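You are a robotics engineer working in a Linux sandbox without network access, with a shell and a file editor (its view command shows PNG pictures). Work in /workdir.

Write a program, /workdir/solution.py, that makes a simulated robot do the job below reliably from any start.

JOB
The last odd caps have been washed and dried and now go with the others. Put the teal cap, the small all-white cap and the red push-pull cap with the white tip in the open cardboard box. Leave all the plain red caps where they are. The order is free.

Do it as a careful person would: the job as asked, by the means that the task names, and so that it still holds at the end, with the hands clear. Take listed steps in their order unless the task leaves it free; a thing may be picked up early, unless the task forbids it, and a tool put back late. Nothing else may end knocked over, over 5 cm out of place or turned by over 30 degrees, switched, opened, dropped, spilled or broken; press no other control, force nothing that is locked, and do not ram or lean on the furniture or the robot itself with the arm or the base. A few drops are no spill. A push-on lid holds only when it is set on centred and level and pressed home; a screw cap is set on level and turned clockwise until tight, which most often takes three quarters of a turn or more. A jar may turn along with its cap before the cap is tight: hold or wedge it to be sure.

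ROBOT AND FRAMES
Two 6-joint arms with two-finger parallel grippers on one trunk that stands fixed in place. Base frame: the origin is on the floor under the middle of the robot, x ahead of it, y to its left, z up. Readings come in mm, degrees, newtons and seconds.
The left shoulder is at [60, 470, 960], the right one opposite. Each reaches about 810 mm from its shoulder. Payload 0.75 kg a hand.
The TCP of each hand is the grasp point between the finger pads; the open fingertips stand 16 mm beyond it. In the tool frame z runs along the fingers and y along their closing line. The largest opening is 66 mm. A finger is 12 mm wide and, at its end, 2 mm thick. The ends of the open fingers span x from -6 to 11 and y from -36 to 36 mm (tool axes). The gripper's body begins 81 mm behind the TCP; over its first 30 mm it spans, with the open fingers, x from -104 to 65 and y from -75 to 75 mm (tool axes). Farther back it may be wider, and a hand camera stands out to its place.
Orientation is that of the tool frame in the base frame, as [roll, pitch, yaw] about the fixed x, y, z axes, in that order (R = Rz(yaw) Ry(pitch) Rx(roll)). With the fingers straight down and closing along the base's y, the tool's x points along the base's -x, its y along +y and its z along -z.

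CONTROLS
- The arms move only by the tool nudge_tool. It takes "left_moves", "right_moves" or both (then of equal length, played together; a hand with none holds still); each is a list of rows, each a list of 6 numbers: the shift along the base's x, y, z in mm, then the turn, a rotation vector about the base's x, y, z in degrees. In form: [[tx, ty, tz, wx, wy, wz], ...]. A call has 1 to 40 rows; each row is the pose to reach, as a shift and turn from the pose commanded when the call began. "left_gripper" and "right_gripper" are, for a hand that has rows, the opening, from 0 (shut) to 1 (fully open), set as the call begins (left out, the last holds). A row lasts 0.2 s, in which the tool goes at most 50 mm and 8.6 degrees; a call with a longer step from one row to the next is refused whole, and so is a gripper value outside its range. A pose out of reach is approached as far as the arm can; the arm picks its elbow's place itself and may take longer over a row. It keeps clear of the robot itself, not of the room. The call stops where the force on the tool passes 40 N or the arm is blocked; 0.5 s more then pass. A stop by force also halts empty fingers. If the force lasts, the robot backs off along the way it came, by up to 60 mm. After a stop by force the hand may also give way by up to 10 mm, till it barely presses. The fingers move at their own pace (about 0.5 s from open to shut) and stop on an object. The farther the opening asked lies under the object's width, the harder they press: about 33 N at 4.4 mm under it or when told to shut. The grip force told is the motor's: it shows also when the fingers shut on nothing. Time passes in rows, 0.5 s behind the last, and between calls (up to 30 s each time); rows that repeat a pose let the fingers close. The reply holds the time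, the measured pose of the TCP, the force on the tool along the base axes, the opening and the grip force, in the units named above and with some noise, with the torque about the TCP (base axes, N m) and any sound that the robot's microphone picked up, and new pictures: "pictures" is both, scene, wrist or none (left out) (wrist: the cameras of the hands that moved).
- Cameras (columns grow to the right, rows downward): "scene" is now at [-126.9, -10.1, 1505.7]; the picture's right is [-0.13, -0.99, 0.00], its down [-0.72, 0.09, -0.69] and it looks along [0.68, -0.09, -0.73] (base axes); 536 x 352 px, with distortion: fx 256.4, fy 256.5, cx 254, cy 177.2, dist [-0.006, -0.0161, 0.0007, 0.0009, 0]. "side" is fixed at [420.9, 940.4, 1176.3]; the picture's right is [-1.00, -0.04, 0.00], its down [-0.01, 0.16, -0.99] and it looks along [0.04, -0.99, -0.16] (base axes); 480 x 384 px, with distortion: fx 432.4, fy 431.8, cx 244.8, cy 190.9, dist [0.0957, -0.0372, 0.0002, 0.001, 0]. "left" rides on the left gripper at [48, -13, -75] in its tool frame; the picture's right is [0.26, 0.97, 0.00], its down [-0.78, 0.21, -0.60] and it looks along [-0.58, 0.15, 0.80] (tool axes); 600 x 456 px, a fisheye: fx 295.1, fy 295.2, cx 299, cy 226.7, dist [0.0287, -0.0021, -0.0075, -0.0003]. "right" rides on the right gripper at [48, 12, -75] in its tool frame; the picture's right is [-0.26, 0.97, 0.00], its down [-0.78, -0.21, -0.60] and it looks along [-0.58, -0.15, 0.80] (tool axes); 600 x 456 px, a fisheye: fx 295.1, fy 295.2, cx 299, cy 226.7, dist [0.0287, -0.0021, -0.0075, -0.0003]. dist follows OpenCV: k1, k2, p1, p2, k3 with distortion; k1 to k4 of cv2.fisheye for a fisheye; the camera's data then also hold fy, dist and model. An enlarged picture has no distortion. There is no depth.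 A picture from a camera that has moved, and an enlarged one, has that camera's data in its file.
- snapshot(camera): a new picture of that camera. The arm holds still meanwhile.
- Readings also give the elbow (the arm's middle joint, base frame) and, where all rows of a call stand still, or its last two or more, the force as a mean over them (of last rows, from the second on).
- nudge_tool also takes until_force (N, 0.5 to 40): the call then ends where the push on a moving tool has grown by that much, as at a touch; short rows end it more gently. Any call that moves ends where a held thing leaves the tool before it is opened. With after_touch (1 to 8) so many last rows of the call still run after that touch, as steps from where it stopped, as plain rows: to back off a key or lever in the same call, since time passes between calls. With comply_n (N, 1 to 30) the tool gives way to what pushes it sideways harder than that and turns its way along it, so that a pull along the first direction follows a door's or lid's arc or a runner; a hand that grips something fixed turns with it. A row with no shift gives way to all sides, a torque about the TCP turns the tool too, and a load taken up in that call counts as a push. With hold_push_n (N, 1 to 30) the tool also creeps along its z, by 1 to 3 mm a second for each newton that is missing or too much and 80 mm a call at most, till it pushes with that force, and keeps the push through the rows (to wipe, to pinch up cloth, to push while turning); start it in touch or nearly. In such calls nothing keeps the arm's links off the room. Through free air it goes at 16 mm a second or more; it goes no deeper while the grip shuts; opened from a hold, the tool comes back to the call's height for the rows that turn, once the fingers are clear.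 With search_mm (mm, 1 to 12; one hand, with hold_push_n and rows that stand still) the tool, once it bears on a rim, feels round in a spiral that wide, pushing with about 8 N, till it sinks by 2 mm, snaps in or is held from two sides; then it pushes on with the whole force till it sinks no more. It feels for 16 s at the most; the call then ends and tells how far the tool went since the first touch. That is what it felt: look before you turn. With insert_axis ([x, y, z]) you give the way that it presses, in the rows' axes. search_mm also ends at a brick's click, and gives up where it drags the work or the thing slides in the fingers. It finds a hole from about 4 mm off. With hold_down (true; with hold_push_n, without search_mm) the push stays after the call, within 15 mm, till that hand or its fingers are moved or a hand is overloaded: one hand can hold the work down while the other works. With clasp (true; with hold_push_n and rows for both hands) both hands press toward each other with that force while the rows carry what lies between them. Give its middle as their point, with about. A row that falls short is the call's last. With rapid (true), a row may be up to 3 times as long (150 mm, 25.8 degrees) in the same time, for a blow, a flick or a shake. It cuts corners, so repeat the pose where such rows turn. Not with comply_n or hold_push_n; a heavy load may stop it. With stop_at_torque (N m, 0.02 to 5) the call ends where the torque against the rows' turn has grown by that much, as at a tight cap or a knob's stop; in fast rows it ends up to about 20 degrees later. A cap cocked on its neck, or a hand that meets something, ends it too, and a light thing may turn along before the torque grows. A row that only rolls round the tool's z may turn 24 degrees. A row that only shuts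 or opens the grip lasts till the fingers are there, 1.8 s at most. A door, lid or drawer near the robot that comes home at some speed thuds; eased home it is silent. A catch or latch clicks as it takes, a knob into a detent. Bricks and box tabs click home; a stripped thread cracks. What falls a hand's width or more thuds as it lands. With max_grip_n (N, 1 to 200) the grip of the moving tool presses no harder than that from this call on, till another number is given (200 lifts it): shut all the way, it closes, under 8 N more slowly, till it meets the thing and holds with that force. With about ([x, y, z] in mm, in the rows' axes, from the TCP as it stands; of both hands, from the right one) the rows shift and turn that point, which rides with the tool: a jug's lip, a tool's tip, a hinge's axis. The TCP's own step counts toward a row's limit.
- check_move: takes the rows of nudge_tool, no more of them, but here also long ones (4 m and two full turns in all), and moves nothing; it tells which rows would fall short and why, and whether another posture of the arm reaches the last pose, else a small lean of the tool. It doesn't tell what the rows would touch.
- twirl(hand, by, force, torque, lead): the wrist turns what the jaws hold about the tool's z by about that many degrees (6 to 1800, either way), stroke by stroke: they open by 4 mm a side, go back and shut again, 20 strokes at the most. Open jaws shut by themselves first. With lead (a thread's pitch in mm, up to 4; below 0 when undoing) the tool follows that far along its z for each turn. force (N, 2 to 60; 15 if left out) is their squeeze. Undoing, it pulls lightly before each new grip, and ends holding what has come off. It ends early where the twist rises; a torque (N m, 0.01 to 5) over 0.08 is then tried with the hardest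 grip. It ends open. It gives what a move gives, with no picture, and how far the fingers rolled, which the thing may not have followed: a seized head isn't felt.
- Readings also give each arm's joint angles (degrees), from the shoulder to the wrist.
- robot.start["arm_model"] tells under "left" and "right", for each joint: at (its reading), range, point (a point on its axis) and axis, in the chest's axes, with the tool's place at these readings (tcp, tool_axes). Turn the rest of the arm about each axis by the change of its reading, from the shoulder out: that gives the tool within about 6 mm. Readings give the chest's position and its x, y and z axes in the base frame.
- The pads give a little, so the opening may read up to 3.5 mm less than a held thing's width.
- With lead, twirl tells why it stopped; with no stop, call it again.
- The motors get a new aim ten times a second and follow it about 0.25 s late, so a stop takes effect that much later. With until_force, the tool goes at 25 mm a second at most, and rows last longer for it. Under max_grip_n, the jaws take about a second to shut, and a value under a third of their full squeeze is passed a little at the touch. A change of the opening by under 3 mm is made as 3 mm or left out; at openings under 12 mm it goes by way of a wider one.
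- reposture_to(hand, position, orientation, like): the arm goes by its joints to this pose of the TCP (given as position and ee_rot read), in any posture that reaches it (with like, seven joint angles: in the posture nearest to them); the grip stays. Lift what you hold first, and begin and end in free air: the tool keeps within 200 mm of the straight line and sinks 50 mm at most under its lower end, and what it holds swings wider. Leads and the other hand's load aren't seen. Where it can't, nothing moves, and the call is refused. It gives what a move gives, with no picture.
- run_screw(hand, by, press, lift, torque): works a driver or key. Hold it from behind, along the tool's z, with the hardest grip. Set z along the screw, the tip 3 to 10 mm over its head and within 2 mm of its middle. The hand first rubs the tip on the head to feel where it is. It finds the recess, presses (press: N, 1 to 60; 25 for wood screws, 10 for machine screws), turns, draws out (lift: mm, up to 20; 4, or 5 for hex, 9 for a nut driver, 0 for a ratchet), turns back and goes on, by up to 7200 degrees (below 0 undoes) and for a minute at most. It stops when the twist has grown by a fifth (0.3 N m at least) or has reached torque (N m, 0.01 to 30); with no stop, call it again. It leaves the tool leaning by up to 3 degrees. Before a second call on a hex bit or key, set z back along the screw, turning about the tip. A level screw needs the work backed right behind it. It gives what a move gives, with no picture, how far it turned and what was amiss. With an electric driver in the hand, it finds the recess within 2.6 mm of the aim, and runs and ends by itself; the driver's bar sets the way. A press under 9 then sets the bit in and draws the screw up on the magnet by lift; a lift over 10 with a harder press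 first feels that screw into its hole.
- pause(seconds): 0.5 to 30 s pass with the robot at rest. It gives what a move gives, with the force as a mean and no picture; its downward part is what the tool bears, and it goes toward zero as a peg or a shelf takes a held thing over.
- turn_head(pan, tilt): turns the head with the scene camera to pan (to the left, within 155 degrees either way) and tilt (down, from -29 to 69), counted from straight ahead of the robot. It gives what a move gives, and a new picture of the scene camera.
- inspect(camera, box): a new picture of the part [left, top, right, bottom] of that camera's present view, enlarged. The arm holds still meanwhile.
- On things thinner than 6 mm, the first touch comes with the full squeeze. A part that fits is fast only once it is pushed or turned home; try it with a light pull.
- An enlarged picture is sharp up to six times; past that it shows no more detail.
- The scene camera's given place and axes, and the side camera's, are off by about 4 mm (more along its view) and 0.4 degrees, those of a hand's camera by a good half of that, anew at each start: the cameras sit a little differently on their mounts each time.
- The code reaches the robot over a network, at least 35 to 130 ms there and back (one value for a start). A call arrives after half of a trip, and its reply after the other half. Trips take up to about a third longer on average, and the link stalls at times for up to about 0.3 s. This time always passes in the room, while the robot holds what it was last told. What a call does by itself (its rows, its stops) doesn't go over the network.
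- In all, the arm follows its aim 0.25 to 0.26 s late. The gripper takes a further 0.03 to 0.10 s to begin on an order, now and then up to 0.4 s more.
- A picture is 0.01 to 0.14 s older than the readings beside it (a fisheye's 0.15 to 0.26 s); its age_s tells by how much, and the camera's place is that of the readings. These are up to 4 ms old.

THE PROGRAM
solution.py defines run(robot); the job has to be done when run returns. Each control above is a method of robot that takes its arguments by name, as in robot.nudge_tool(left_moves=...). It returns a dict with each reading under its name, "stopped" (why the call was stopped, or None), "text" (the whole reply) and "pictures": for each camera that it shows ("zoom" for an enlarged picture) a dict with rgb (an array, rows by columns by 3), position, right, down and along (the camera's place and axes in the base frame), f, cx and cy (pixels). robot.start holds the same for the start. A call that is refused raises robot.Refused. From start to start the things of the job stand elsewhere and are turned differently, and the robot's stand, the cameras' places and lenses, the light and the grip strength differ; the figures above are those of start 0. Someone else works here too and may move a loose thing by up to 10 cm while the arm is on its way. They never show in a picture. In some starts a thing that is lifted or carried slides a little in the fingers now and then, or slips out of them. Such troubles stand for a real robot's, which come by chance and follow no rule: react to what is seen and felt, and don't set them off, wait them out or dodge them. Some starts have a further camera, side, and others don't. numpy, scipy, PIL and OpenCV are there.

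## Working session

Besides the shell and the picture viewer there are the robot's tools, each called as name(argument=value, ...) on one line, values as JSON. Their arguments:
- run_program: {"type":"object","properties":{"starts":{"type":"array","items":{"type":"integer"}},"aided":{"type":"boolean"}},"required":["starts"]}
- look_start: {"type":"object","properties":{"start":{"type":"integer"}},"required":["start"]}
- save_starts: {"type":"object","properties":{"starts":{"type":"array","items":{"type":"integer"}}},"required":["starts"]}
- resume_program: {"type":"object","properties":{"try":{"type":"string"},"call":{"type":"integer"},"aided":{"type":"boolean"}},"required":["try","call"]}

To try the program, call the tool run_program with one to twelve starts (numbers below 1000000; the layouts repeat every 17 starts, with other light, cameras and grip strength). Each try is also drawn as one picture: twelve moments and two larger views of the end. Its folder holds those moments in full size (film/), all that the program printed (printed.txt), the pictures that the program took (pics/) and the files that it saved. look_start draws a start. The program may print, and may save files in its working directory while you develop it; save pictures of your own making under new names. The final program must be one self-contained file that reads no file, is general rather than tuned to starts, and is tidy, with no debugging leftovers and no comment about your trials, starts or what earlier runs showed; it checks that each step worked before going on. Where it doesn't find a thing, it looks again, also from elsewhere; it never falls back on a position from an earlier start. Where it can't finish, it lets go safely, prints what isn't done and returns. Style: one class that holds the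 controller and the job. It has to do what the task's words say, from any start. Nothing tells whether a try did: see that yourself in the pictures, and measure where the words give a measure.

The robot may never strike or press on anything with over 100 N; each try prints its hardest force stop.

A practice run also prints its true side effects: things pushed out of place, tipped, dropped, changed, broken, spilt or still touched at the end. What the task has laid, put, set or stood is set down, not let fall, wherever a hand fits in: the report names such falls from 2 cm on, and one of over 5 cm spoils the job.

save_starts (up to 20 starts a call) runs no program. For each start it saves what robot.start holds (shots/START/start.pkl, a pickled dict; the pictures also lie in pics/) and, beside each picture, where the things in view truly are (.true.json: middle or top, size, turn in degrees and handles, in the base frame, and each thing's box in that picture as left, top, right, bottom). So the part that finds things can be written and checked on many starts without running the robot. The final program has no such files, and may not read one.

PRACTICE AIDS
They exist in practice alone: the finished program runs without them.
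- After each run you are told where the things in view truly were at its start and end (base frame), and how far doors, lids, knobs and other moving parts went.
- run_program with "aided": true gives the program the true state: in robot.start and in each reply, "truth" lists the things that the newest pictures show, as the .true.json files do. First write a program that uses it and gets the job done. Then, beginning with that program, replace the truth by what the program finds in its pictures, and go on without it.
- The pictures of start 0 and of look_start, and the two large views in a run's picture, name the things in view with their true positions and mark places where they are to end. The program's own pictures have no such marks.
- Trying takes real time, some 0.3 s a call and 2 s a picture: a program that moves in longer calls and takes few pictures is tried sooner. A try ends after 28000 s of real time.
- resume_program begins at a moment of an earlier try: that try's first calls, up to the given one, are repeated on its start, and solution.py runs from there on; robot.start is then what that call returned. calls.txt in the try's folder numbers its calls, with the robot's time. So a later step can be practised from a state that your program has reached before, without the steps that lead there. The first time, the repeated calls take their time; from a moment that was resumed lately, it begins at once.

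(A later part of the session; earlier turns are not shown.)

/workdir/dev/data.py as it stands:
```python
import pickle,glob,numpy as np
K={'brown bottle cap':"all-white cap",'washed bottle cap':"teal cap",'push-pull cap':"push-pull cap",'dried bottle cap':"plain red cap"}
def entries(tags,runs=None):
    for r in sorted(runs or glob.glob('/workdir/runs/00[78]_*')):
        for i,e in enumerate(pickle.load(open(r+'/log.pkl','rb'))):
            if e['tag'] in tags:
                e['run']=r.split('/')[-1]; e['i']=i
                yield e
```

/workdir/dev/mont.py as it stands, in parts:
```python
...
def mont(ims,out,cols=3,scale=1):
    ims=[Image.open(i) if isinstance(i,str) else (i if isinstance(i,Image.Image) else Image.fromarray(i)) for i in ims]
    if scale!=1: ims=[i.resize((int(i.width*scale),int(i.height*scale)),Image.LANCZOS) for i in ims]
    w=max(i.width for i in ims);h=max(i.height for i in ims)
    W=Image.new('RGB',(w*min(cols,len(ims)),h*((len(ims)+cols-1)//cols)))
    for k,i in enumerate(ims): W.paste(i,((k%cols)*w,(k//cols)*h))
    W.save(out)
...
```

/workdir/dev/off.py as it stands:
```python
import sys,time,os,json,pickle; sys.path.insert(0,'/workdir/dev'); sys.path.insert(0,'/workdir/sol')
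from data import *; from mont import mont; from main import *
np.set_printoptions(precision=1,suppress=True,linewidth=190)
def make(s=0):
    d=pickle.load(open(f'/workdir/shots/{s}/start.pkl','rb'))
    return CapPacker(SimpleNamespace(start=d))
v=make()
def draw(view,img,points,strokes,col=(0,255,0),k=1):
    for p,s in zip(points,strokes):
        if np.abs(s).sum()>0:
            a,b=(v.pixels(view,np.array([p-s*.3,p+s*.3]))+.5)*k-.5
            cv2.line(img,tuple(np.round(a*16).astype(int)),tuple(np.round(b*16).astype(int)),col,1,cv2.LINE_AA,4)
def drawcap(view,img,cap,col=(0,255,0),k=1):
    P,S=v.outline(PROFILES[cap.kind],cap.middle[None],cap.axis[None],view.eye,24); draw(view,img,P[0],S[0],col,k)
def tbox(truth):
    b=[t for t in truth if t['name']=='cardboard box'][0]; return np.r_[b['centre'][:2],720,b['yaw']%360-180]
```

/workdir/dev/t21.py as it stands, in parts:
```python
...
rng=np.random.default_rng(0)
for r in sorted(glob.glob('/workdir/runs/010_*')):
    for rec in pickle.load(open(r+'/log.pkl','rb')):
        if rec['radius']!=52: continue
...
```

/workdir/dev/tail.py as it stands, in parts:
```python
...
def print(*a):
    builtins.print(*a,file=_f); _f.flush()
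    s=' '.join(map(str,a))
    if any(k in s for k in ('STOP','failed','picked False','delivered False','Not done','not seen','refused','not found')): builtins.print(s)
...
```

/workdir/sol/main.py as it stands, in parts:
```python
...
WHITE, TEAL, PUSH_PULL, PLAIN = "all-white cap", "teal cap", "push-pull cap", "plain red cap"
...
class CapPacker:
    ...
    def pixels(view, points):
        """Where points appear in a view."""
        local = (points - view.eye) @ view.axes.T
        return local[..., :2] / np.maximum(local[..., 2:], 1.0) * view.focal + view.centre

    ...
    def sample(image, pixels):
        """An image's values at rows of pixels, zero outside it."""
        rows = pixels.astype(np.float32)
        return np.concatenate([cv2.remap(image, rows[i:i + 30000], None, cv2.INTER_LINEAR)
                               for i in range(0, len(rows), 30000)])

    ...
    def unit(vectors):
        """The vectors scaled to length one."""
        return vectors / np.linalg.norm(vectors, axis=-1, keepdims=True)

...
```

run_program(starts=[3,4,5,7,8,11], aided=true)

```text
start 3: the program ran to its end; ended at 336 s after 204 calls; force stops 0; side effects: teal cap on the floor; picture: runs/011_start3/film.png
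truly, at the start (base frame, mm): brown bottle cap middle [430.0, 90.0, 728.0], turned -180.0 degrees; cardboard box middle [601.0, 5.0, 867.0], turned 180.0 degrees; washed bottle cap middle [384.0, -29.0, 730.0], turned -96.0 degrees; push-pull cap middle [400.0, -106.0, 739.0], turned -130.0 degrees
truly, at the end (base frame, mm): brown bottle cap middle [578.0, 84.0, 736.0], turned -120.0 degrees; cardboard box middle [601.0, 5.0, 867.0], turned -180.0 degrees; washed bottle cap middle [262.0, 52.0, 13.0], turned -77.0 degrees; push-pull cap middle [680.0, 54.0, 738.0], turned -93.0 degrees
truly, parts that move: marked box flap turns from 75 (shut) to 170 (open) degrees: -0 at the start, -0 to -0 on the way, -0 at the end; front box flap turns from 75 (shut) to 170 (open) degrees: -0 at the start, -0 to -0 on the way, -0 at the end; outer box flap turns from 250 (shut) to 0 (open) degrees: -0 at the start, -0 to -0 on the way, -0 at the end; back box flap turns from 75 (shut) to 170 (open) degrees: -0 at the start, -0 to -0 on the way, -0 at the end; green bucket handle turns from 0 (shut) to 256 (open) degrees: -0 at the start, -0 to -0 on the way, -0 at the end
[49]   failed on purpose: slip at 100 teal cap
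[49]   delivered False [-231.5  -26.7  158.1] (-60, 30) None
[89]   failed on purpose: slip at 17 all-white cap
[89]   delivered False [-197.3   81.3   63. ] (0, 30) None
[130]   failed on purpose: slip at 126 push-pull cap
[130]   delivered False [-220.8 -102.3  183.5] (-61, 40) None
[207]   picked False gap 44.5 err [-10.4  61.4  54.7] F [-14.6   2.4   6.9]
[231]   picked False gap 44.5 err [-5.5 15.8 30.3] F [-10.6  10.2   6.3]
Not done: the teal cap is not in the box.

start 4: the program ran to its end; ended at 275 s after 159 calls; force stops 0; side effects: none; picture: runs/011_start4/film.png
truly, at the start (base frame, mm): brown bottle cap middle [380.0, 90.0, 728.0], turned -180.0 degrees; cardboard box middle [551.0, 5.0, 867.0], turned 180.0 degrees; washed bottle cap middle [403.0, -105.0, 730.0], turned 180.0 degrees; push-pull cap middle [338.0, -99.0, 739.0], turned 150.0 degrees
truly, at the end (base frame, mm): brown bottle cap middle [561.0, 55.0, 732.0], turned 133.0 degrees; cardboard box middle [551.0, 5.0, 867.0], turned -180.0 degrees; washed bottle cap middle [536.0, 83.0, 737.0], turned 115.0 degrees; push-pull cap middle [632.0, 15.0, 738.0], turned 16.0 degrees
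truly, parts that move: marked box flap turns from 75 (shut) to 170 (open) degrees: -0 at the start, -0 to -0 on the way, -0 at the end; back box flap turns from 75 (shut) to 170 (open) degrees: -0 at the start, -0 to -0 on the way, -0 at the end; outer box flap turns from 250 (shut) to 0 (open) degrees: -0 at the start, -0 to -0 on the way, -0 at the end; front box flap turns from 75 (shut) to 170 (open) degrees: -0 at the start, -0 to -0 on the way, -0 at the end; green bucket handle turns from 0 (shut) to 256 (open) degrees: -0 at the start, -0 to -0 on the way, -0 at the end
[43]   failed on purpose: slip at 77 all-white cap
[43]   delivered False [-184.2   80.5  129.4] (14, 30) None
[132]   failed on purpose: slip at 21 push-pull cap
[132]   delivered False [-222.   -87.7   71.6] (-67, 35) None
[221]   failed on purpose: slip at 98 teal cap
[221]   delivered False [-170.7 -100.9  144. ] (-22, 45) None

start 5: the program ran to its end; ended at 288 s after 171 calls; force stops 0; side effects: none; picture: runs/011_start5/film.png
truly, at the start (base frame, mm): brown bottle cap middle [430.0, 90.0, 728.0], turned 180.0 degrees; cardboard box middle [601.0, 5.0, 867.0], turned 180.0 degrees; washed bottle cap middle [453.0, -29.0, 730.0], turned -112.0 degrees; push-pull cap middle [412.0, -117.0, 739.0], turned -38.0 degrees; marked box flap middle [524.0, 19.0, 955.0], turned to -0.0 degrees (shut 75.0, open 170.0); back box flap middle [614.0, -105.0, 962.0], turned to -0.0 degrees (shut 75.0, open 170.0)
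truly, at the end (base frame, mm): brown bottle cap middle [634.0, 41.0, 732.0], turned -83.0 degrees; cardboard box middle [601.0, 5.0, 867.0], turned 180.0 degrees; washed bottle cap middle [610.0, 65.0, 734.0], turned -122.0 degrees; push-pull cap middle [530.0, -16.0, 738.0], turned 89.0 degrees
truly, parts that move: marked box flap turns from 75 (shut) to 170 (open) degrees: -0 at the start, -0 to -0 on the way, -0 at the end; back box flap turns from 75 (shut) to 170 (open) degrees: -0 at the start, -0 to -0 on the way, -0 at the end; front box flap turns from 75 (shut) to 170 (open) degrees: -0 at the start, -0 to -0 on the way, -0 at the end; outer box flap turns from 250 (shut) to 0 (open) degrees: -0 at the start, -0 to -0 on the way, -0 at the end; green bucket handle turns from 0 (shut) to 256 (open) degrees: -0 at the start, -0 to -0 on the way, -0 at the end; white bucket handle turns from 0 (shut) to 256 (open) degrees: -0 at the start, -0 to -0 on the way, -0 at the end
[51]   failed on purpose: slip at 48 all-white cap
[51]   delivered False [-185.1   74.6  100.5] (0, 30) None
[139]   failed on purpose: slip at 19 push-pull cap
[139]   delivered False [-196.5 -128.3   63. ] (53, 20) None
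[226]   failed on purpose: slip at 36 teal cap
[226]   delivered False [-173.   -34.4   79.9] (-23, 45) None

start 7: the program ran to its end; ended at 288 s after 168 calls; force stops 0; side effects: none; picture: runs/011_start7/film.png
truly, at the start (base frame, mm): brown bottle cap middle [430.0, 90.0, 728.0], turned -180.0 degrees; cardboard box middle [601.0, 5.0, 867.0], turned 180.0 degrees; washed bottle cap middle [443.0, -124.0, 730.0], turned 36.0 degrees; push-pull cap middle [402.0, -76.0, 739.0], turned -165.0 degrees
truly, at the end (base frame, mm): brown bottle cap middle [641.0, 50.0, 732.0], turned -72.0 degrees; cardboard box middle [601.0, 5.0, 867.0], turned -180.0 degrees; washed bottle cap middle [592.0, 84.0, 734.0], turned 45.0 degrees; push-pull cap middle [673.0, 20.0, 738.0], turned -54.0 degrees
truly, parts that move: marked box flap turns from 75 (shut) to 170 (open) degrees: -0 at the start, -0 to -0 on the way, -0 at the end; front box flap turns from 75 (shut) to 170 (open) degrees: -0 at the start, -0 to -0 on the way, -0 at the end; outer box flap turns from 250 (shut) to 0 (open) degrees: -0 at the start, -0 to -0 on the way, -0 at the end; back box flap turns from 75 (shut) to 170 (open) degrees: -0 at the start, -0 to -0 on the way, -0 at the end; green bucket handle turns from 0 (shut) to 256 (open) degrees: -0 at the start, -0 to -0 on the way, -0 at the end
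[46]   failed on purpose: slip at 70 all-white cap
[46]   delivered False [-194.4   75.5  119.6] (7, 30) None
[138]   failed on purpose: slip at 67 push-pull cap
[138]   delivered False [-212.7  -73.7  121.9] (-60, 35) None
[228]   failed on purpose: slip at 113 teal cap
[228]   delivered False [-179.8 -130.8  162.2] (-22, 40) None

start 8: the program ran to its end; ended at 325 s after 189 calls; force stops 0; side effects: none; picture: runs/011_start8/film.png
truly, at the start (base frame, mm): brown bottle cap middle [430.0, 90.0, 728.0], turned 180.0 degrees; cardboard box middle [601.0, 5.0, 867.0], turned 180.0 degrees; washed bottle cap middle [382.0, -94.0, 730.0], turned 99.0 degrees; push-pull cap middle [457.0, -124.0, 739.0], turned -5.0 degrees; back box flap middle [614.0, -105.0, 962.0], turned to -0.0 degrees (shut 75.0, open 170.0)
truly, at the end (base frame, mm): brown bottle cap middle [632.0, 45.0, 732.0], turned -48.0 degrees; cardboard box middle [601.0, 5.0, 867.0], turned 180.0 degrees; washed bottle cap middle [595.0, 46.0, 734.0], turned 49.0 degrees; push-pull cap middle [622.0, 107.0, 738.0], turned 133.0 degrees
truly, parts that move: back box flap turns from 75 (shut) to 170 (open) degrees: -0 at the start, -0 to -0 on the way, -0 at the end; marked box flap turns from 75 (shut) to 170 (open) degrees: -0 at the start, -0 to -0 on the way, -0 at the end; front box flap turns from 75 (shut) to 170 (open) degrees: -0 at the start, -0 to -0 on the way, -0 at the end; outer box flap turns from 250 (shut) to 0 (open) degrees: -0 at the start, -0 to -0 on the way, -0 at the end; green bucket handle turns from 0 (shut) to 256 (open) degrees: -0 at the start, -0 to -0 on the way, -0 at the end; white bucket handle turns from 0 (shut) to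 256 (open) degrees: -0 at the start, -0 to -0 on the way, -0 at the end
[49]   failed on purpose: slip at 85 all-white cap
[49]   delivered False [-182.4   80.1  128.1] (-1, 30) None
[140]   failed on purpose: slip at 35 teal cap
[140]   delivered False [-229.9  -88.8   71.8] (-61, 35) None
[180]   picked False gap 0.0 err [2.3 2.6 1.7] F [-1.7 -2.8  6. ]
[220]   failed on purpose: slip at 105 push-pull cap
[220]   delivered False [-167.1 -131.5  139.1] (-15, 45) None

start 11: the program ran to its end; ended at 297 s after 164 calls; force stops 0; side effects: none; picture: runs/011_start11/film.png
truly, at the start (base frame, mm): brown bottle cap middle [380.0, 40.0, 728.0], turned -180.0 degrees; cardboard box middle [551.0, -45.0, 867.0], turned 180.0 degrees; washed bottle cap middle [336.0, -72.0, 730.0], turned 16.0 degrees; push-pull cap middle [335.0, -121.0, 739.0], turned -121.0 degrees
truly, at the end (base frame, mm): brown bottle cap middle [638.0, -13.0, 732.0], turned 34.0 degrees; cardboard box middle [551.0, -45.0, 867.0], turned 180.0 degrees; washed bottle cap middle [544.0, 17.0, 737.0], turned 49.0 degrees; push-pull cap middle [547.0, -30.0, 738.0], turned 157.0 degrees
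truly, parts that move: marked box flap turns from 75 (shut) to 170 (open) degrees: -0 at the start, -0 to -0 on the way, -0 at the end; front box flap turns from 75 (shut) to 170 (open) degrees: -0 at the start, -0 to -0 on the way, -0 at the end; back box flap turns from 75 (shut) to 170 (open) degrees: -0 at the start, -0 to -0 on the way, -0 at the end; outer box flap turns from 250 (shut) to 0 (open) degrees: -0 at the start, -0 to -0 on the way, -0 at the end; green bucket handle turns from 0 (shut) to 256 (open) degrees: -0 at the start, -0 to -0 on the way, -0 at the end; white bucket handle turns from 0 (shut) to 256 (open) degrees: -0 at the start, -0 to -0 on the way, -0 at the end
[46]   failed on purpose: slip at 76 all-white cap
[46]   delivered False [-181.7   93.6  117.8] (-7, 30) None
[87]   failed on purpose: slip at 17 teal cap
[87]   delivered False [-218.1  -14.    66.4] (-67, 30) None
[182]   failed on purpose: slip at 75 push-pull cap
[182]   delivered False [-229.5  -72.3  120.8] (-29, 25) None
```

```bash
cd /workdir; grep -v "ok=False" runs/011_start3/full.txt | cut -c1-170 | sed -n '1,200p'; echo; echo ======; grep -n "" runs/011_start8/full.txt | grep -v "left push-pull cap.*ok=False" | cut -c1-170 | sed -n '38,100p'
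```

```text
[0] box [608.8   6.6 715.9  -0.1] 0.166
[0] look inside left
    packed set()
[19] box [608.6   6.5 715.9  -0.1] 0.175
    scene push-pull cap [ 406.9 -106.6  735.5] match 0.75 z1.0 ok=True
    scene plain red cap [ 490.1 -271.4  724.8] match 0.86 z1.0 ok=True
    scene teal cap [391.9 -29.9 725.4] match 0.86 z1.0 ok=True
    scene all-white cap [437.2  89.1 723.2] match 0.71 z1.0 ok=True
[19] PICK teal cap [391.8 -29.9 725.6] left (-60, 30) 17.9
[31] box [608.7   6.5 715.9  -0.2] 0.143
    sight reach 36 match 0.85 ok=True d(tool) [ -7.9  -8.3 -10.3] axis [ 0.  4. 57.] mount [-1.9  0.8  1.4]
    sight reach 10 match 0.85 ok=True d(tool) [0.8 0.3 0.5] axis [ 3.  3. 57.] mount [-1.9  0.6  1.1]
    sight reach 4 match 0.86 ok=True d(tool) [1.2 0.2 0.5] axis [ 2.  1. 57.] mount [-2.   0.4  1.1]
[42]   picked True gap 23.8 err [ 0.2 -0.   0.5] F [-9.9 16.7  5.4]
[49]   failed on purpose: slip at 100 teal cap
[49]   delivered False [-231.5  -26.7  158.1] (-60, 30) None
[61] box [608.7   6.5 715.9  -0.1] 0.174
    scene push-pull cap [ 407.1 -106.5  735.1] match 0.74 z1.0 ok=True
    scene plain red cap [ 489.9 -271.1  725.2] match 0.86 z1.0 ok=True
    scene all-white cap [437.2  89.  723.3] match 0.70 z1.0 ok=True
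[61] PICK all-white cap [436.8  89.  723.9] left (0, 30) 17.9
[72] box [608.6   6.2 715.9  -0.1] 0.149
    sight reach 36 match 0.63 ok=True d(tool) [10.6 -4.8 -4.3] axis [-0.  4. 57.] mount [-2.5  0.8  1.4]
    sight reach 10 match 0.59 ok=True d(tool) [-0.5  2.7 -3.8] axis [ 1.  4. 57.] mount [-2.5  1.   2. ]
    sight reach 4 match 0.66 ok=True d(tool) [-1.6  0.5  1.1] axis [ 1.  3. 57.] mount [-2.5  0.7  1.6]
[83]   picked True gap 22.6 err [ 2.1 -0.3 -0.2] F [-4.7  6.2  6.8]
[89]   failed on purpose: slip at 17 all-white cap
[89]   delivered False [-197.3   81.3   63. ] (0, 30) None
[100] box [608.5   6.6 715.9  -0. ] 0.175
    scene push-pull cap [ 407.1 -106.6  735.4] match 0.74 z1.0 ok=True
    scene plain red cap [ 490.  -271.2  725. ] match 0.86 z1.0 ok=True
    scene all-white cap [541.  153.1 726.9] match 0.52 z-0.0 ok=True
    scene all-white cap [525.9 150.7 733.3] match 0.52 z-0.0 ok=True
[100] PICK push-pull cap [ 407.1 -106.6  735.3] left (-60, 40) 14.9
[112] box [608.9   6.7 715.9   0.1] 0.143
    sight reach 36 match 0.76 ok=True d(tool) [-9.9 -5.1 -8.9] axis [-0.  2. 57.] mount [-2.4  0.6  2.3]
    sight reach 10 match 0.77 ok=True d(tool) [ 1.  -0.7 -0.4] axis [-0.  4. 57.] mount [-2.7  0.7  2. ]
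    sight reach 4 match 0.80 ok=True d(tool) [ 1.2 -1.  -0.1] axis [ 1.  3. 57.] mount [-2.5  0.9  2.4]
[123]   picked True gap 26.7 err [-1.2 -0.  -1.2] F [-13.3  19.3   5.7]
[130]   failed on purpose: slip at 126 push-pull cap
[130]   delivered False [-220.8 -102.3  183.5] (-61, 40) None
[135]   high force 36 None [ 387.   -93.4 1078.1] 47.9 None
[143] box [608.6   6.6 715.9  -0. ] 0.174
    scene push-pull cap [398.  -95.9 735.3] match 0.75 z1.0 ok=True
    scene plain red cap [ 489.2 -270.6  726.3] match 0.85 z1.0 ok=True
    scene all-white cap [540.4 153.  725.5] match 0.49 z-0.1 ok=True
    scene all-white cap [521.6 149.2 731.1] match 0.52 z-0.0 ok=True
[143] PICK push-pull cap [398.  -95.9 735.3] left (-45, 40) 15.1
[154] box [609.    6.9 715.9   0.4] 0.13
    sight reach 36 match 0.78 ok=True d(tool) [ -1.9 -12.1 -10. ] axis [ 2.  3. 57.] mount [-2.3  1.1  2.1]
    sight reach 10 match 0.83 ok=True d(tool) [0.4 1.8 0.1] axis [ 2.  2. 57.] mount [-2.6  0.9  2.4]
    sight reach 4 match 0.84 ok=True d(tool) [-0.4  0.7 -0.3] axis [ 2.  3. 57.] mount [-2.3  0.8  2.2]
[166]   picked True gap 27.0 err [ 1.2 -0.8  0.6] F [-3.   4.7  6.1]
[175] box [608.7   6.7 715.9  -0.1] 0.152
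[178]   delivered True [-22.5  75.8 333.3] (-21, 52) thud
[178] look inside left
    left push-pull cap [75.7 46.6 16.7] match 0.63 z-0.1 ok=True
    packed {'push-pull cap'}
[193] box [608.5   6.5 715.9  -0.1] 0.175
    scene plain red cap [ 490.  -271.1  725.2] match 0.86 z1.0 ok=True
    scene all-white cap [540.9 152.8 726.9] match 0.52 z-0.0 ok=True
[193] PICK all-white cap [540.  152.6 727.9] left (-82, 50) -10.0
[203] box [608.5   6.6 715.9  -0. ] 0.175
[207]   picked False gap 44.5 err [-10.4  61.4  54.7] F [-14.6   2.4   6.9]
[216] box [608.6   6.5 715.9  -0.1] 0.173
    scene plain red cap [ 490.  -271.2  725.1] match 0.86 z1.0 ok=True
    scene all-white cap [541.8 153.3 727.8] match 0.49 z-0.1 ok=True
    scene all-white cap [426.7  90.9 725.6] match 0.58 z0.1 ok=True
    scene all-white cap [523.4 150.  729.3] match 0.52 z0.0 ok=True
[216] PICK all-white cap [425.1  90.6 727.9] left (-68, 25) 10.2
[225] box [608.6   6.3 715.9  -0.1] 0.161
    sight reach 36 match 0.56 ok=True d(tool) [-7.9 -2.9 -3. ] axis [ 6. 57. -2.] mount [-2.1  0.5  2.1]
[231]   picked False gap 44.5 err [-5.5 15.8 30.3] F [-10.6  10.2   6.3]
[239] box [608.5   6.7 715.9  -0. ] 0.175
    scene plain red cap [ 490.  -271.2  725. ] match 0.86 z1.0 ok=True
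    scene all-white cap [541.2 153.1 726.8] match 0.48 z-0.0 ok=True
    scene all-white cap [333.  133.  727.7] match 0.50 z0.0 ok=True
    scene all-white cap [523.9 149.4 730.9] match 0.55 z0.0 ok=True
    scene all-white cap [426.1  90.  726.5] match 0.60 z-0.0 ok=True
[239] PICK all-white cap [425.1  89.9 727.9] left (-75, 45) 1.7
[249] box [608.6   6.5 715.9  -0.1] 0.176
    sight reach 36 match 0.57 ok=True d(tool) [-3.   5.8  7. ] axis [ 3. 57. -5.] mount [-2.2  0.8  1.6]
    sight reach 10 match 0.58 ok=True d(tool) [-2.8 -3.1 -1.5] axis [ 2. 57. -2.] mount [-2.1  1.   2. ]
    sight reach 4 match 0.52 ok=True d(tool) [ 0.5 -2.4 -1.1] axis [ 0. 57.  1.] mount [-2.2  0.5  1.3]
[261]   picked True gap 19.8 err [ 1.3 -0.8  0.5] F [-10.    9.3   9.5]
[269] box [608.6   6.8 715.9  -0.1] 0.156
[273]   delivered True [-22.6  73.1 335.4] (-21, 53) thud
[273] look inside left
    left push-pull cap [75.7 46.6 16.8] match 0.66 z-0.1 ok=True
    left all-white cap [-28.6  78.8  15.9] match 0.77 z-0.0 ok=True
    packed {'all-white cap', 'push-pull cap'}
[288] box [608.5   6.5 715.9  -0. ] 0.175
    scene plain red cap [ 489.9 -271.1  725.2] match 0.86 z1.0 ok=True
[288] look inside left
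    left push-pull cap [75.7 47.  17. ] match 0.65 z-0.0 ok=True
    left all-white cap [-27.9  78.7  16.2] match 0.76 z0.0 ok=True
    packed {'all-white cap', 'push-pull cap'}
[306] look inside right
    right push-pull cap [76.1 47.6 17.3] match 0.63 z-0.0 ok=True
    right all-white cap [-26.6  78.4  16.2] match 0.72 z-0.0 ok=True
    packed {'all-white cap', 'push-pull cap'}
    scene plain red cap [ 488.9 -271.2  726.4] match 0.86 z1.0 ok=True
    right plain red cap [ 469.1 -264.8  727.4] match 0.90 z1.0 ok=True
The push-pull cap is in the box.
Not done: the teal cap is not in the box.
The all-white cap is in the box.

======
38:    scene plain red cap [ 484.1 -270.3  734.3] match 0.86 z1.0 ok=True
39:    scene teal cap [384.1 -93.9 734.1] match 0.86 z1.0 ok=True
40:[111] PICK teal cap [383.6 -93.8 734.9] left (-60, 35) 15.4
41:[122] box [602.1   7.4 725.2   0. ] 0.127
42:    sight reach 36 match 0.87 ok=True d(tool) [ 6.9 -0.7  6.8] axis [ 1. -3. 57.] mount [ 4.  -0.3 -4.3]
43:    sight reach 10 match 0.85 ok=True d(tool) [-1.2 -2.  -0.3] axis [-2. -5. 57.] mount [ 4.3 -0.2 -5.4]
44:    sight reach 4 match 0.84 ok=True d(tool) [-0.7  0.2 -0.3] axis [-2. -5. 57.] mount [ 4.4 -0.3 -4.2]
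45:[134]   picked True gap 24.2 err [-0.6 -1.8 -0.3] F [-1.1  1.5  4.2]
46:[140]   failed on purpose: slip at 35 teal cap
47:[140]   delivered False [-229.9  -88.8   71.8] (-61, 35) None
48:[153] box [602.    7.8 725.2   0.1] 0.175
49:    scene push-pull cap [ 457.5 -123.1  745.1] match 0.76 z1.0 ok=True
50:    scene plain red cap [ 484.1 -269.9  734.3] match 0.87 z1.0 ok=True
51:    scene teal cap [372.8 -83.6 737.3] match 0.83 z0.0 ok=True
52:[153] PICK teal cap [372.5 -83.5 737.8] right (75, 20) 18.0
53:[165] box [601.8   7.4 725.2  -0. ] 0.17
54:    sight reach 36 match 0.63 ok=True d(tool) [  2.4   2.9 -16.4] axis [-54.  17.  -6.] mount [ 0.8 -0.9 -1.7]
55:    sight reach 10 match 0.66 ok=True d(tool) [ 3.  -1.2 -0.5] axis [-55.  16.  -5.] mount [ 0.6 -0.7 -2. ]
56:    sight reach 4 match 0.64 ok=True d(tool) [ 1.6 -0.   2.5] axis [-56.  14.  -3.] mount [ 0.4 -0.8 -1.7]
57:[180]   picked False gap 0.0 err [2.3 2.6 1.7] F [-1.7 -2.8  6. ]
58:[192] box [602.    7.8 725.2   0.2] 0.174
59:    scene push-pull cap [ 457.4 -123.   745.2] match 0.75 z1.0 ok=True
60:    scene plain red cap [ 483.9 -270.   734.5] match 0.87 z1.0 ok=True
61:    scene teal cap [491.  148.9 735.4] match 0.83 z1.0 ok=True
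62:[192] PICK push-pull cap [ 457.9 -123.1  744.6] right (-15, 45) 13.2
63:[202] box [602.2   8.  725.2   0.3] 0.16
64:    sight reach 36 match 0.86 ok=True d(tool) [ 9.7 -9.7  8.3] axis [ 2. -2. 57.] mount [-0.2 -0.1 -1.2]
65:    sight reach 10 match 0.87 ok=True d(tool) [-2.9  0.1 -1.1] axis [ 1. -2. 57.] mount [-0.5 -0.4 -0.7]
66:    sight reach 4 match 0.83 ok=True d(tool) [-0.8  0.5 -0.1] axis [ 1. -2. 57.] mount [-0.7 -0.5 -0.9]
67:[214]   picked True gap 26.7 err [1.2 1.1 0.2] F [-4.8 -7.6  7. ]
68:[220]   failed on purpose: slip at 105 push-pull cap
69:[220]   delivered False [-167.1 -131.5  139.1] (-15, 45) None
70:[231] box [601.8   7.6 725.2   0. ] 0.175
71:    scene push-pull cap [ 441.2 -119.3  743.7] match 0.74 z1.0 ok=True
72:    scene plain red cap [ 484.  -270.1  734.2] match 0.86 z1.0 ok=True
73:    scene teal cap [491.3 149.  735. ] match 0.83 z1.0 ok=True
74:[231] PICK push-pull cap [ 440.5 -119.2  744.6] right (-22, 40) 16.0
75:[241] box [602.1   8.  725.2   0.3] 0.156
76:    sight reach 36 match 0.82 ok=True d(tool) [ 9.9 -7.9  7.3] axis [ 1. -2. 57.] mount [-0.6 -0.4 -0.8]
77:    sight reach 10 match 0.84 ok=True d(tool) [-3.3  0.3  1. ] axis [ 2. -2. 57.] mount [-0.9 -0.3 -1. ]
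78:    sight reach 4 match 0.83 ok=True d(tool) [-1.8  0.4 -0.4] axis [ 1. -2. 57.] mount [-0.6 -0.2 -1. ]
79:[253]   picked True gap 26.7 err [ 0.7  0.8 -0.2] F [-6.2 -7.8  5.4]
80:[262] box [602.1   8.2 725.2   0.4] 0.135
81:[264]   delivered True [-30.5  55.1 368.5] (47, 75) thud
82:[264] look inside right
83:    right push-pull cap [18.8 99.7 16.4] match 0.77 z0.0 ok=True
84:    right all-white cap [30.6 38.2 10.2] match 0.81 z1.0 ok=True
85:    packed {'push-pull cap', 'all-white cap'}
86:[278] box [601.8   7.6 725.2   0. ] 0.175
87:    scene plain red cap [ 484.  -270.   734.4] match 0.87 z1.0 ok=True
88:    scene teal cap [491.1 149.  735.3] match 0.84 z1.0 ok=True
89:[278] PICK teal cap [491.4 149.1 734.9] left (-15, 50) -0.2
90:[286] box [602.    7.6 725.2  -0. ] 0.171
91:    sight reach 36 match 0.83 ok=True d(tool) [-4.8 -5.6  8. ] axis [-4. -2. 57.] mount [ 4.2  0.  -4.6]
92:    sight reach 10 match 0.82 ok=True d(tool) [ 0.8  0.6 -0.1] axis [-5. -3. 57.] mount [ 3.9  0.1 -5. ]
93:    sight reach 4 match 0.81 ok=True d(tool) [ 0.9  0.5 -1.3] axis [-1. -3. 57.] mount [ 3.9  0.2 -4.5]
94:[297]   picked True gap 23.9 err [ 0.6  0.5 -0.3] F [-5.2  4.4  5.4]
95:[306] box [601.9   7.6 725.2   0. ] 0.158
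96:[309]   delivered True [-23.   48.2 333.5] (-23, 53) thud
97:[309] look inside left
98:    left push-pull cap [18.4 99.8 16.2] match 0.72 z0.1 ok=True
99:    left teal cap [-9.8 38.4 14.3] match 0.87 z1.0 ok=True
100:    left all-white cap [29.4 37.8 10.4] match 0.86 z1.0 ok=True
```

```bash
cd /workdir/dev; cat mont.py; cat > show.py <<'EOF'
# show.py run t0 t1 : views (with fits) between robot times
from off import *
import glob
r=glob.glob('/workdir/runs/'+sys.argv[1])[0]; t0,t1=float(sys.argv[2]),float(sys.argv[3])
kinds=sys.argv[4] if len(sys.argv)>4 else ''
ims=[]
for rec in pickle.load(open(r+'/log.pkl','rb')):
    if not t0<=rec['state']['time']<=t1: continue
    for f in rec['fits']:
        if kinds not in f['kind']: continue
        view=SimpleNamespace(rgb=rec['rgb'],eye=f['eye'],axes=f['axes'],focal=rec['focal'],centre=rec['centre'],fields={})
        cap=SimpleNamespace(**f)
        c=v.pixels(view,f['middle']); s=view.focal/np.linalg.norm(f['middle']-view.eye)*(45 if rec['radius']==52 else 35)
        k=130/s
        M=np.array([[k,0,130-k*c[0]],[0,k,130-k*c[1]]])
        img=cv2.warpAffine(rec['rgb'],M,(260,260),flags=cv2.INTER_CUBIC)
        v2=SimpleNamespace(eye=view.eye,axes=view.axes,focal=view.focal*k,centre=view.centre*k+M[:,2])
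        im2=img.copy(); drawcap(v2,im2,cap)
        cv2.putText(im2,f"{rec['state']['time']:.0f} {rec['cam']} {f['kind'][:5]} {f['match']:.2f}",(2,14),0,.5,(255,255,0),1)
        ims.append(np.vstack([img,im2]))
n=5
while len(ims)%n: ims.append(ims[0]*0)
out=np.vstack([np.hstack(ims[i:i+n]) for i in range(0,len(ims),n)])
cv2.imwrite('/workdir/dev/show.png',out[...,::-1]); print(out.shape)
EOF
python show.py 011_start8 150 195 teal
```

```text
import sys
from PIL import Image
def mont(ims,out,cols=3,scale=1):
    ims=[Image.open(i) if isinstance(i,str) else (i if isinstance(i,Image.Image) else Image.fromarray(i)) for i in ims]
    if scale!=1: ims=[i.resize((int(i.width*scale),int(i.height*scale)),Image.LANCZOS) for i in ims]
    w=max(i.width for i in ims);h=max(i.height for i in ims)
    W=Image.new('RGB',(w*min(cols,len(ims)),h*((len(ims)+cols-1)//cols)))
    for k,i in enumerate(ims): W.paste(i,((k%cols)*w,(k//cols)*h))
    W.save(out)
if __name__=='__main__':
    mont(sys.argv[4:],sys.argv[1],int(sys.argv[2]),float(sys.argv[3]))
(520, 1300, 3)
```

View /workdir/dev/show.png

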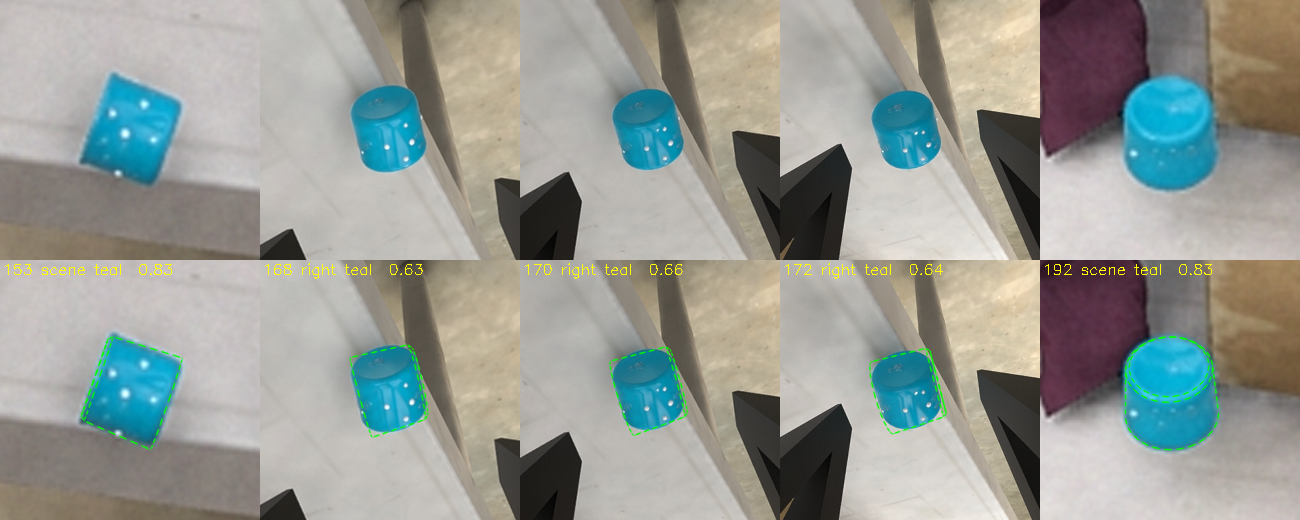

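```bash
cd /workdir/dev; python show.py 011_start3 200 260 white
```

```text
(1560, 1300, 3)
```

View /workdir/dev/show.png

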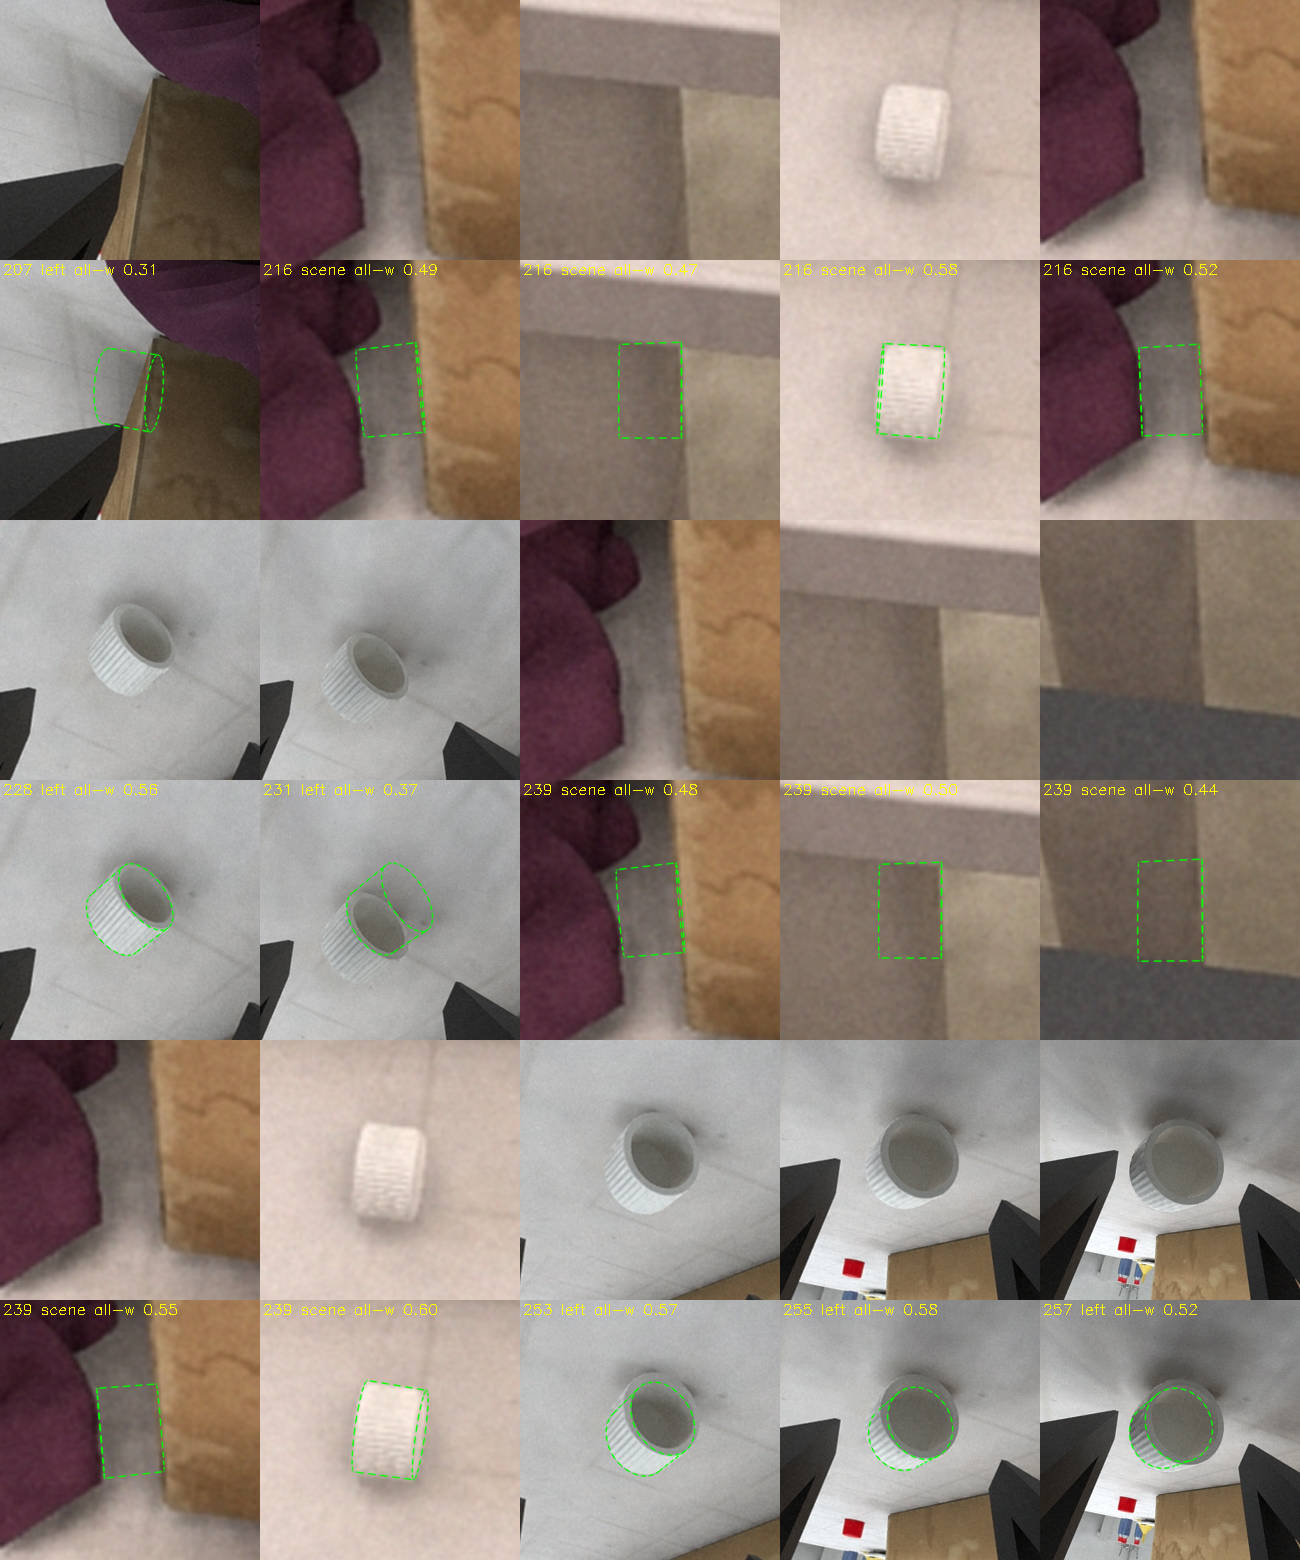

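```bash
cd /workdir/dev; cat data.py | head -40; cat > t22.py <<'EOF'
# brightness of true and false white caps in the head's views
from off import *
import glob
T=[];F=[]
for r in sorted(glob.glob('/workdir/runs/01[01]_*')+glob.glob('/workdir/runs/009_*')):
    last=None
    for rec in pickle.load(open(r+'/log.pkl','rb')):
        if rec['cam']!='scene': continue
        if rec['radius']==300: last=rec
        for f in rec['fits']:
            if f['kind']!=WHITE: continue
            out=[]
            for q in (rec,last):
                view=SimpleNamespace(rgb=q['rgb'].astype(np.float32),eye=q['eye'],axes=q['axes'],focal=q['focal'],centre=q['centre'],fields={})
                most=cv2.GaussianBlur(view.rgb,(0,0),1.5).max(2)
                m=f['middle'][None];ax=f['axis'][None]
                side=0.8*12*v.unit(np.cross(view.eye-m,ax)); front=np.cross(ax,side)
                pts=np.vstack([m+front,m+.6*front+.8*side,m+.6*front-.8*side,m+ax*4])
                b=v.sample(most,v.pixels(view,pts)[None])[0]/np.percentile(most,90)
                out.append(min(np.median(b[:3]),b[3]))
            (T if f['match']>0.565 else F).append(out+[f['match']])
np.set_printoptions(precision=2)
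print(len(T),np.percentile(T,[0,10,50,90,100],axis=0));print(len(F),np.percentile(F,[0,10,50,75,90,100],axis=0))
print(np.array(sorted(F,key=lambda x:-x[0]))[:12])
EOF
python t22.py
```

```text
import pickle,glob,numpy as np
K={'brown bottle cap':"all-white cap",'washed bottle cap':"teal cap",'push-pull cap':"push-pull cap",'dried bottle cap':"plain red cap"}
def entries(tags,runs=None):
    for r in sorted(runs or glob.glob('/workdir/runs/00[78]_*')):
        for i,e in enumerate(pickle.load(open(r+'/log.pkl','rb'))):
            if e['tag'] in tags:
                e['run']=r.split('/')[-1]; e['i']=i
                yield e
35 [[0.53 0.53 0.58]
 [0.78 0.79 0.62]
 [0.85 0.83 0.7 ]
 [0.91 0.88 0.72]
 [1.07 1.02 0.73]]
24 [[0.46 0.39 0.32]
 [0.48 0.43 0.44]
 [0.51 0.47 0.5 ]
 [0.53 0.48 0.52]
 [0.55 0.51 0.52]
 [0.74 0.62 0.55]]
[[0.74 0.62 0.32]
 [0.58 0.55 0.47]
 [0.56 0.52 0.52]
 [0.53 0.48 0.47]
 [0.53 0.48 0.47]
 [0.53 0.48 0.44]
 [0.53 0.48 0.48]
 [0.52 0.51 0.55]
 [0.52 0.48 0.5 ]
 [0.52 0.47 0.49]
 [0.51 0.46 0.52]
 [0.51 0.46 0.48]]
```

```bash
cd /workdir/dev; cat > t23.py <<'EOF'
from off import *
import glob
ims=[]
for r in sorted(glob.glob('/workdir/runs/01[01]_*')):
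  seen=set()
  for rec in pickle.load(open(r+'/log.pkl','rb')):
    if rec['cam']=='scene': continue
    for f in rec['fits']:
        if not f['ok'] or f['kind']==PLAIN: continue
        if rec['radius']==52 and f['axis'][2]>.7: continue
        if rec['radius']!=52: continue
        view=SimpleNamespace(rgb=rec['rgb'],eye=f['eye'],axes=f['axes'],focal=rec['focal'],centre=rec['centre'],fields={})
        cap=SimpleNamespace(**f)
        c=v.pixels(view,f['middle']); s=view.focal/np.linalg.norm(f['middle']-view.eye)*27
        k=100/s
        M=np.array([[k,0,100-k*c[0]],[0,k,100-k*c[1]]])
        img=cv2.warpAffine(rec['rgb'],M,(200,200),flags=cv2.INTER_CUBIC)
        v2=SimpleNamespace(eye=view.eye,axes=view.axes,focal=view.focal*k,centre=view.centre*k+M[:,2])
        drawcap(v2,img,cap)
        cv2.putText(img,f"{r.split('start')[1]} {rec['state']['time']:.0f} {f['match']:.2f}",(2,14),0,.5,(255,255,0),1)
        ims.append(img)
mont(ims,'show.png',7); print(len(ims))
EOF
python t23.py
```

```text
10
```

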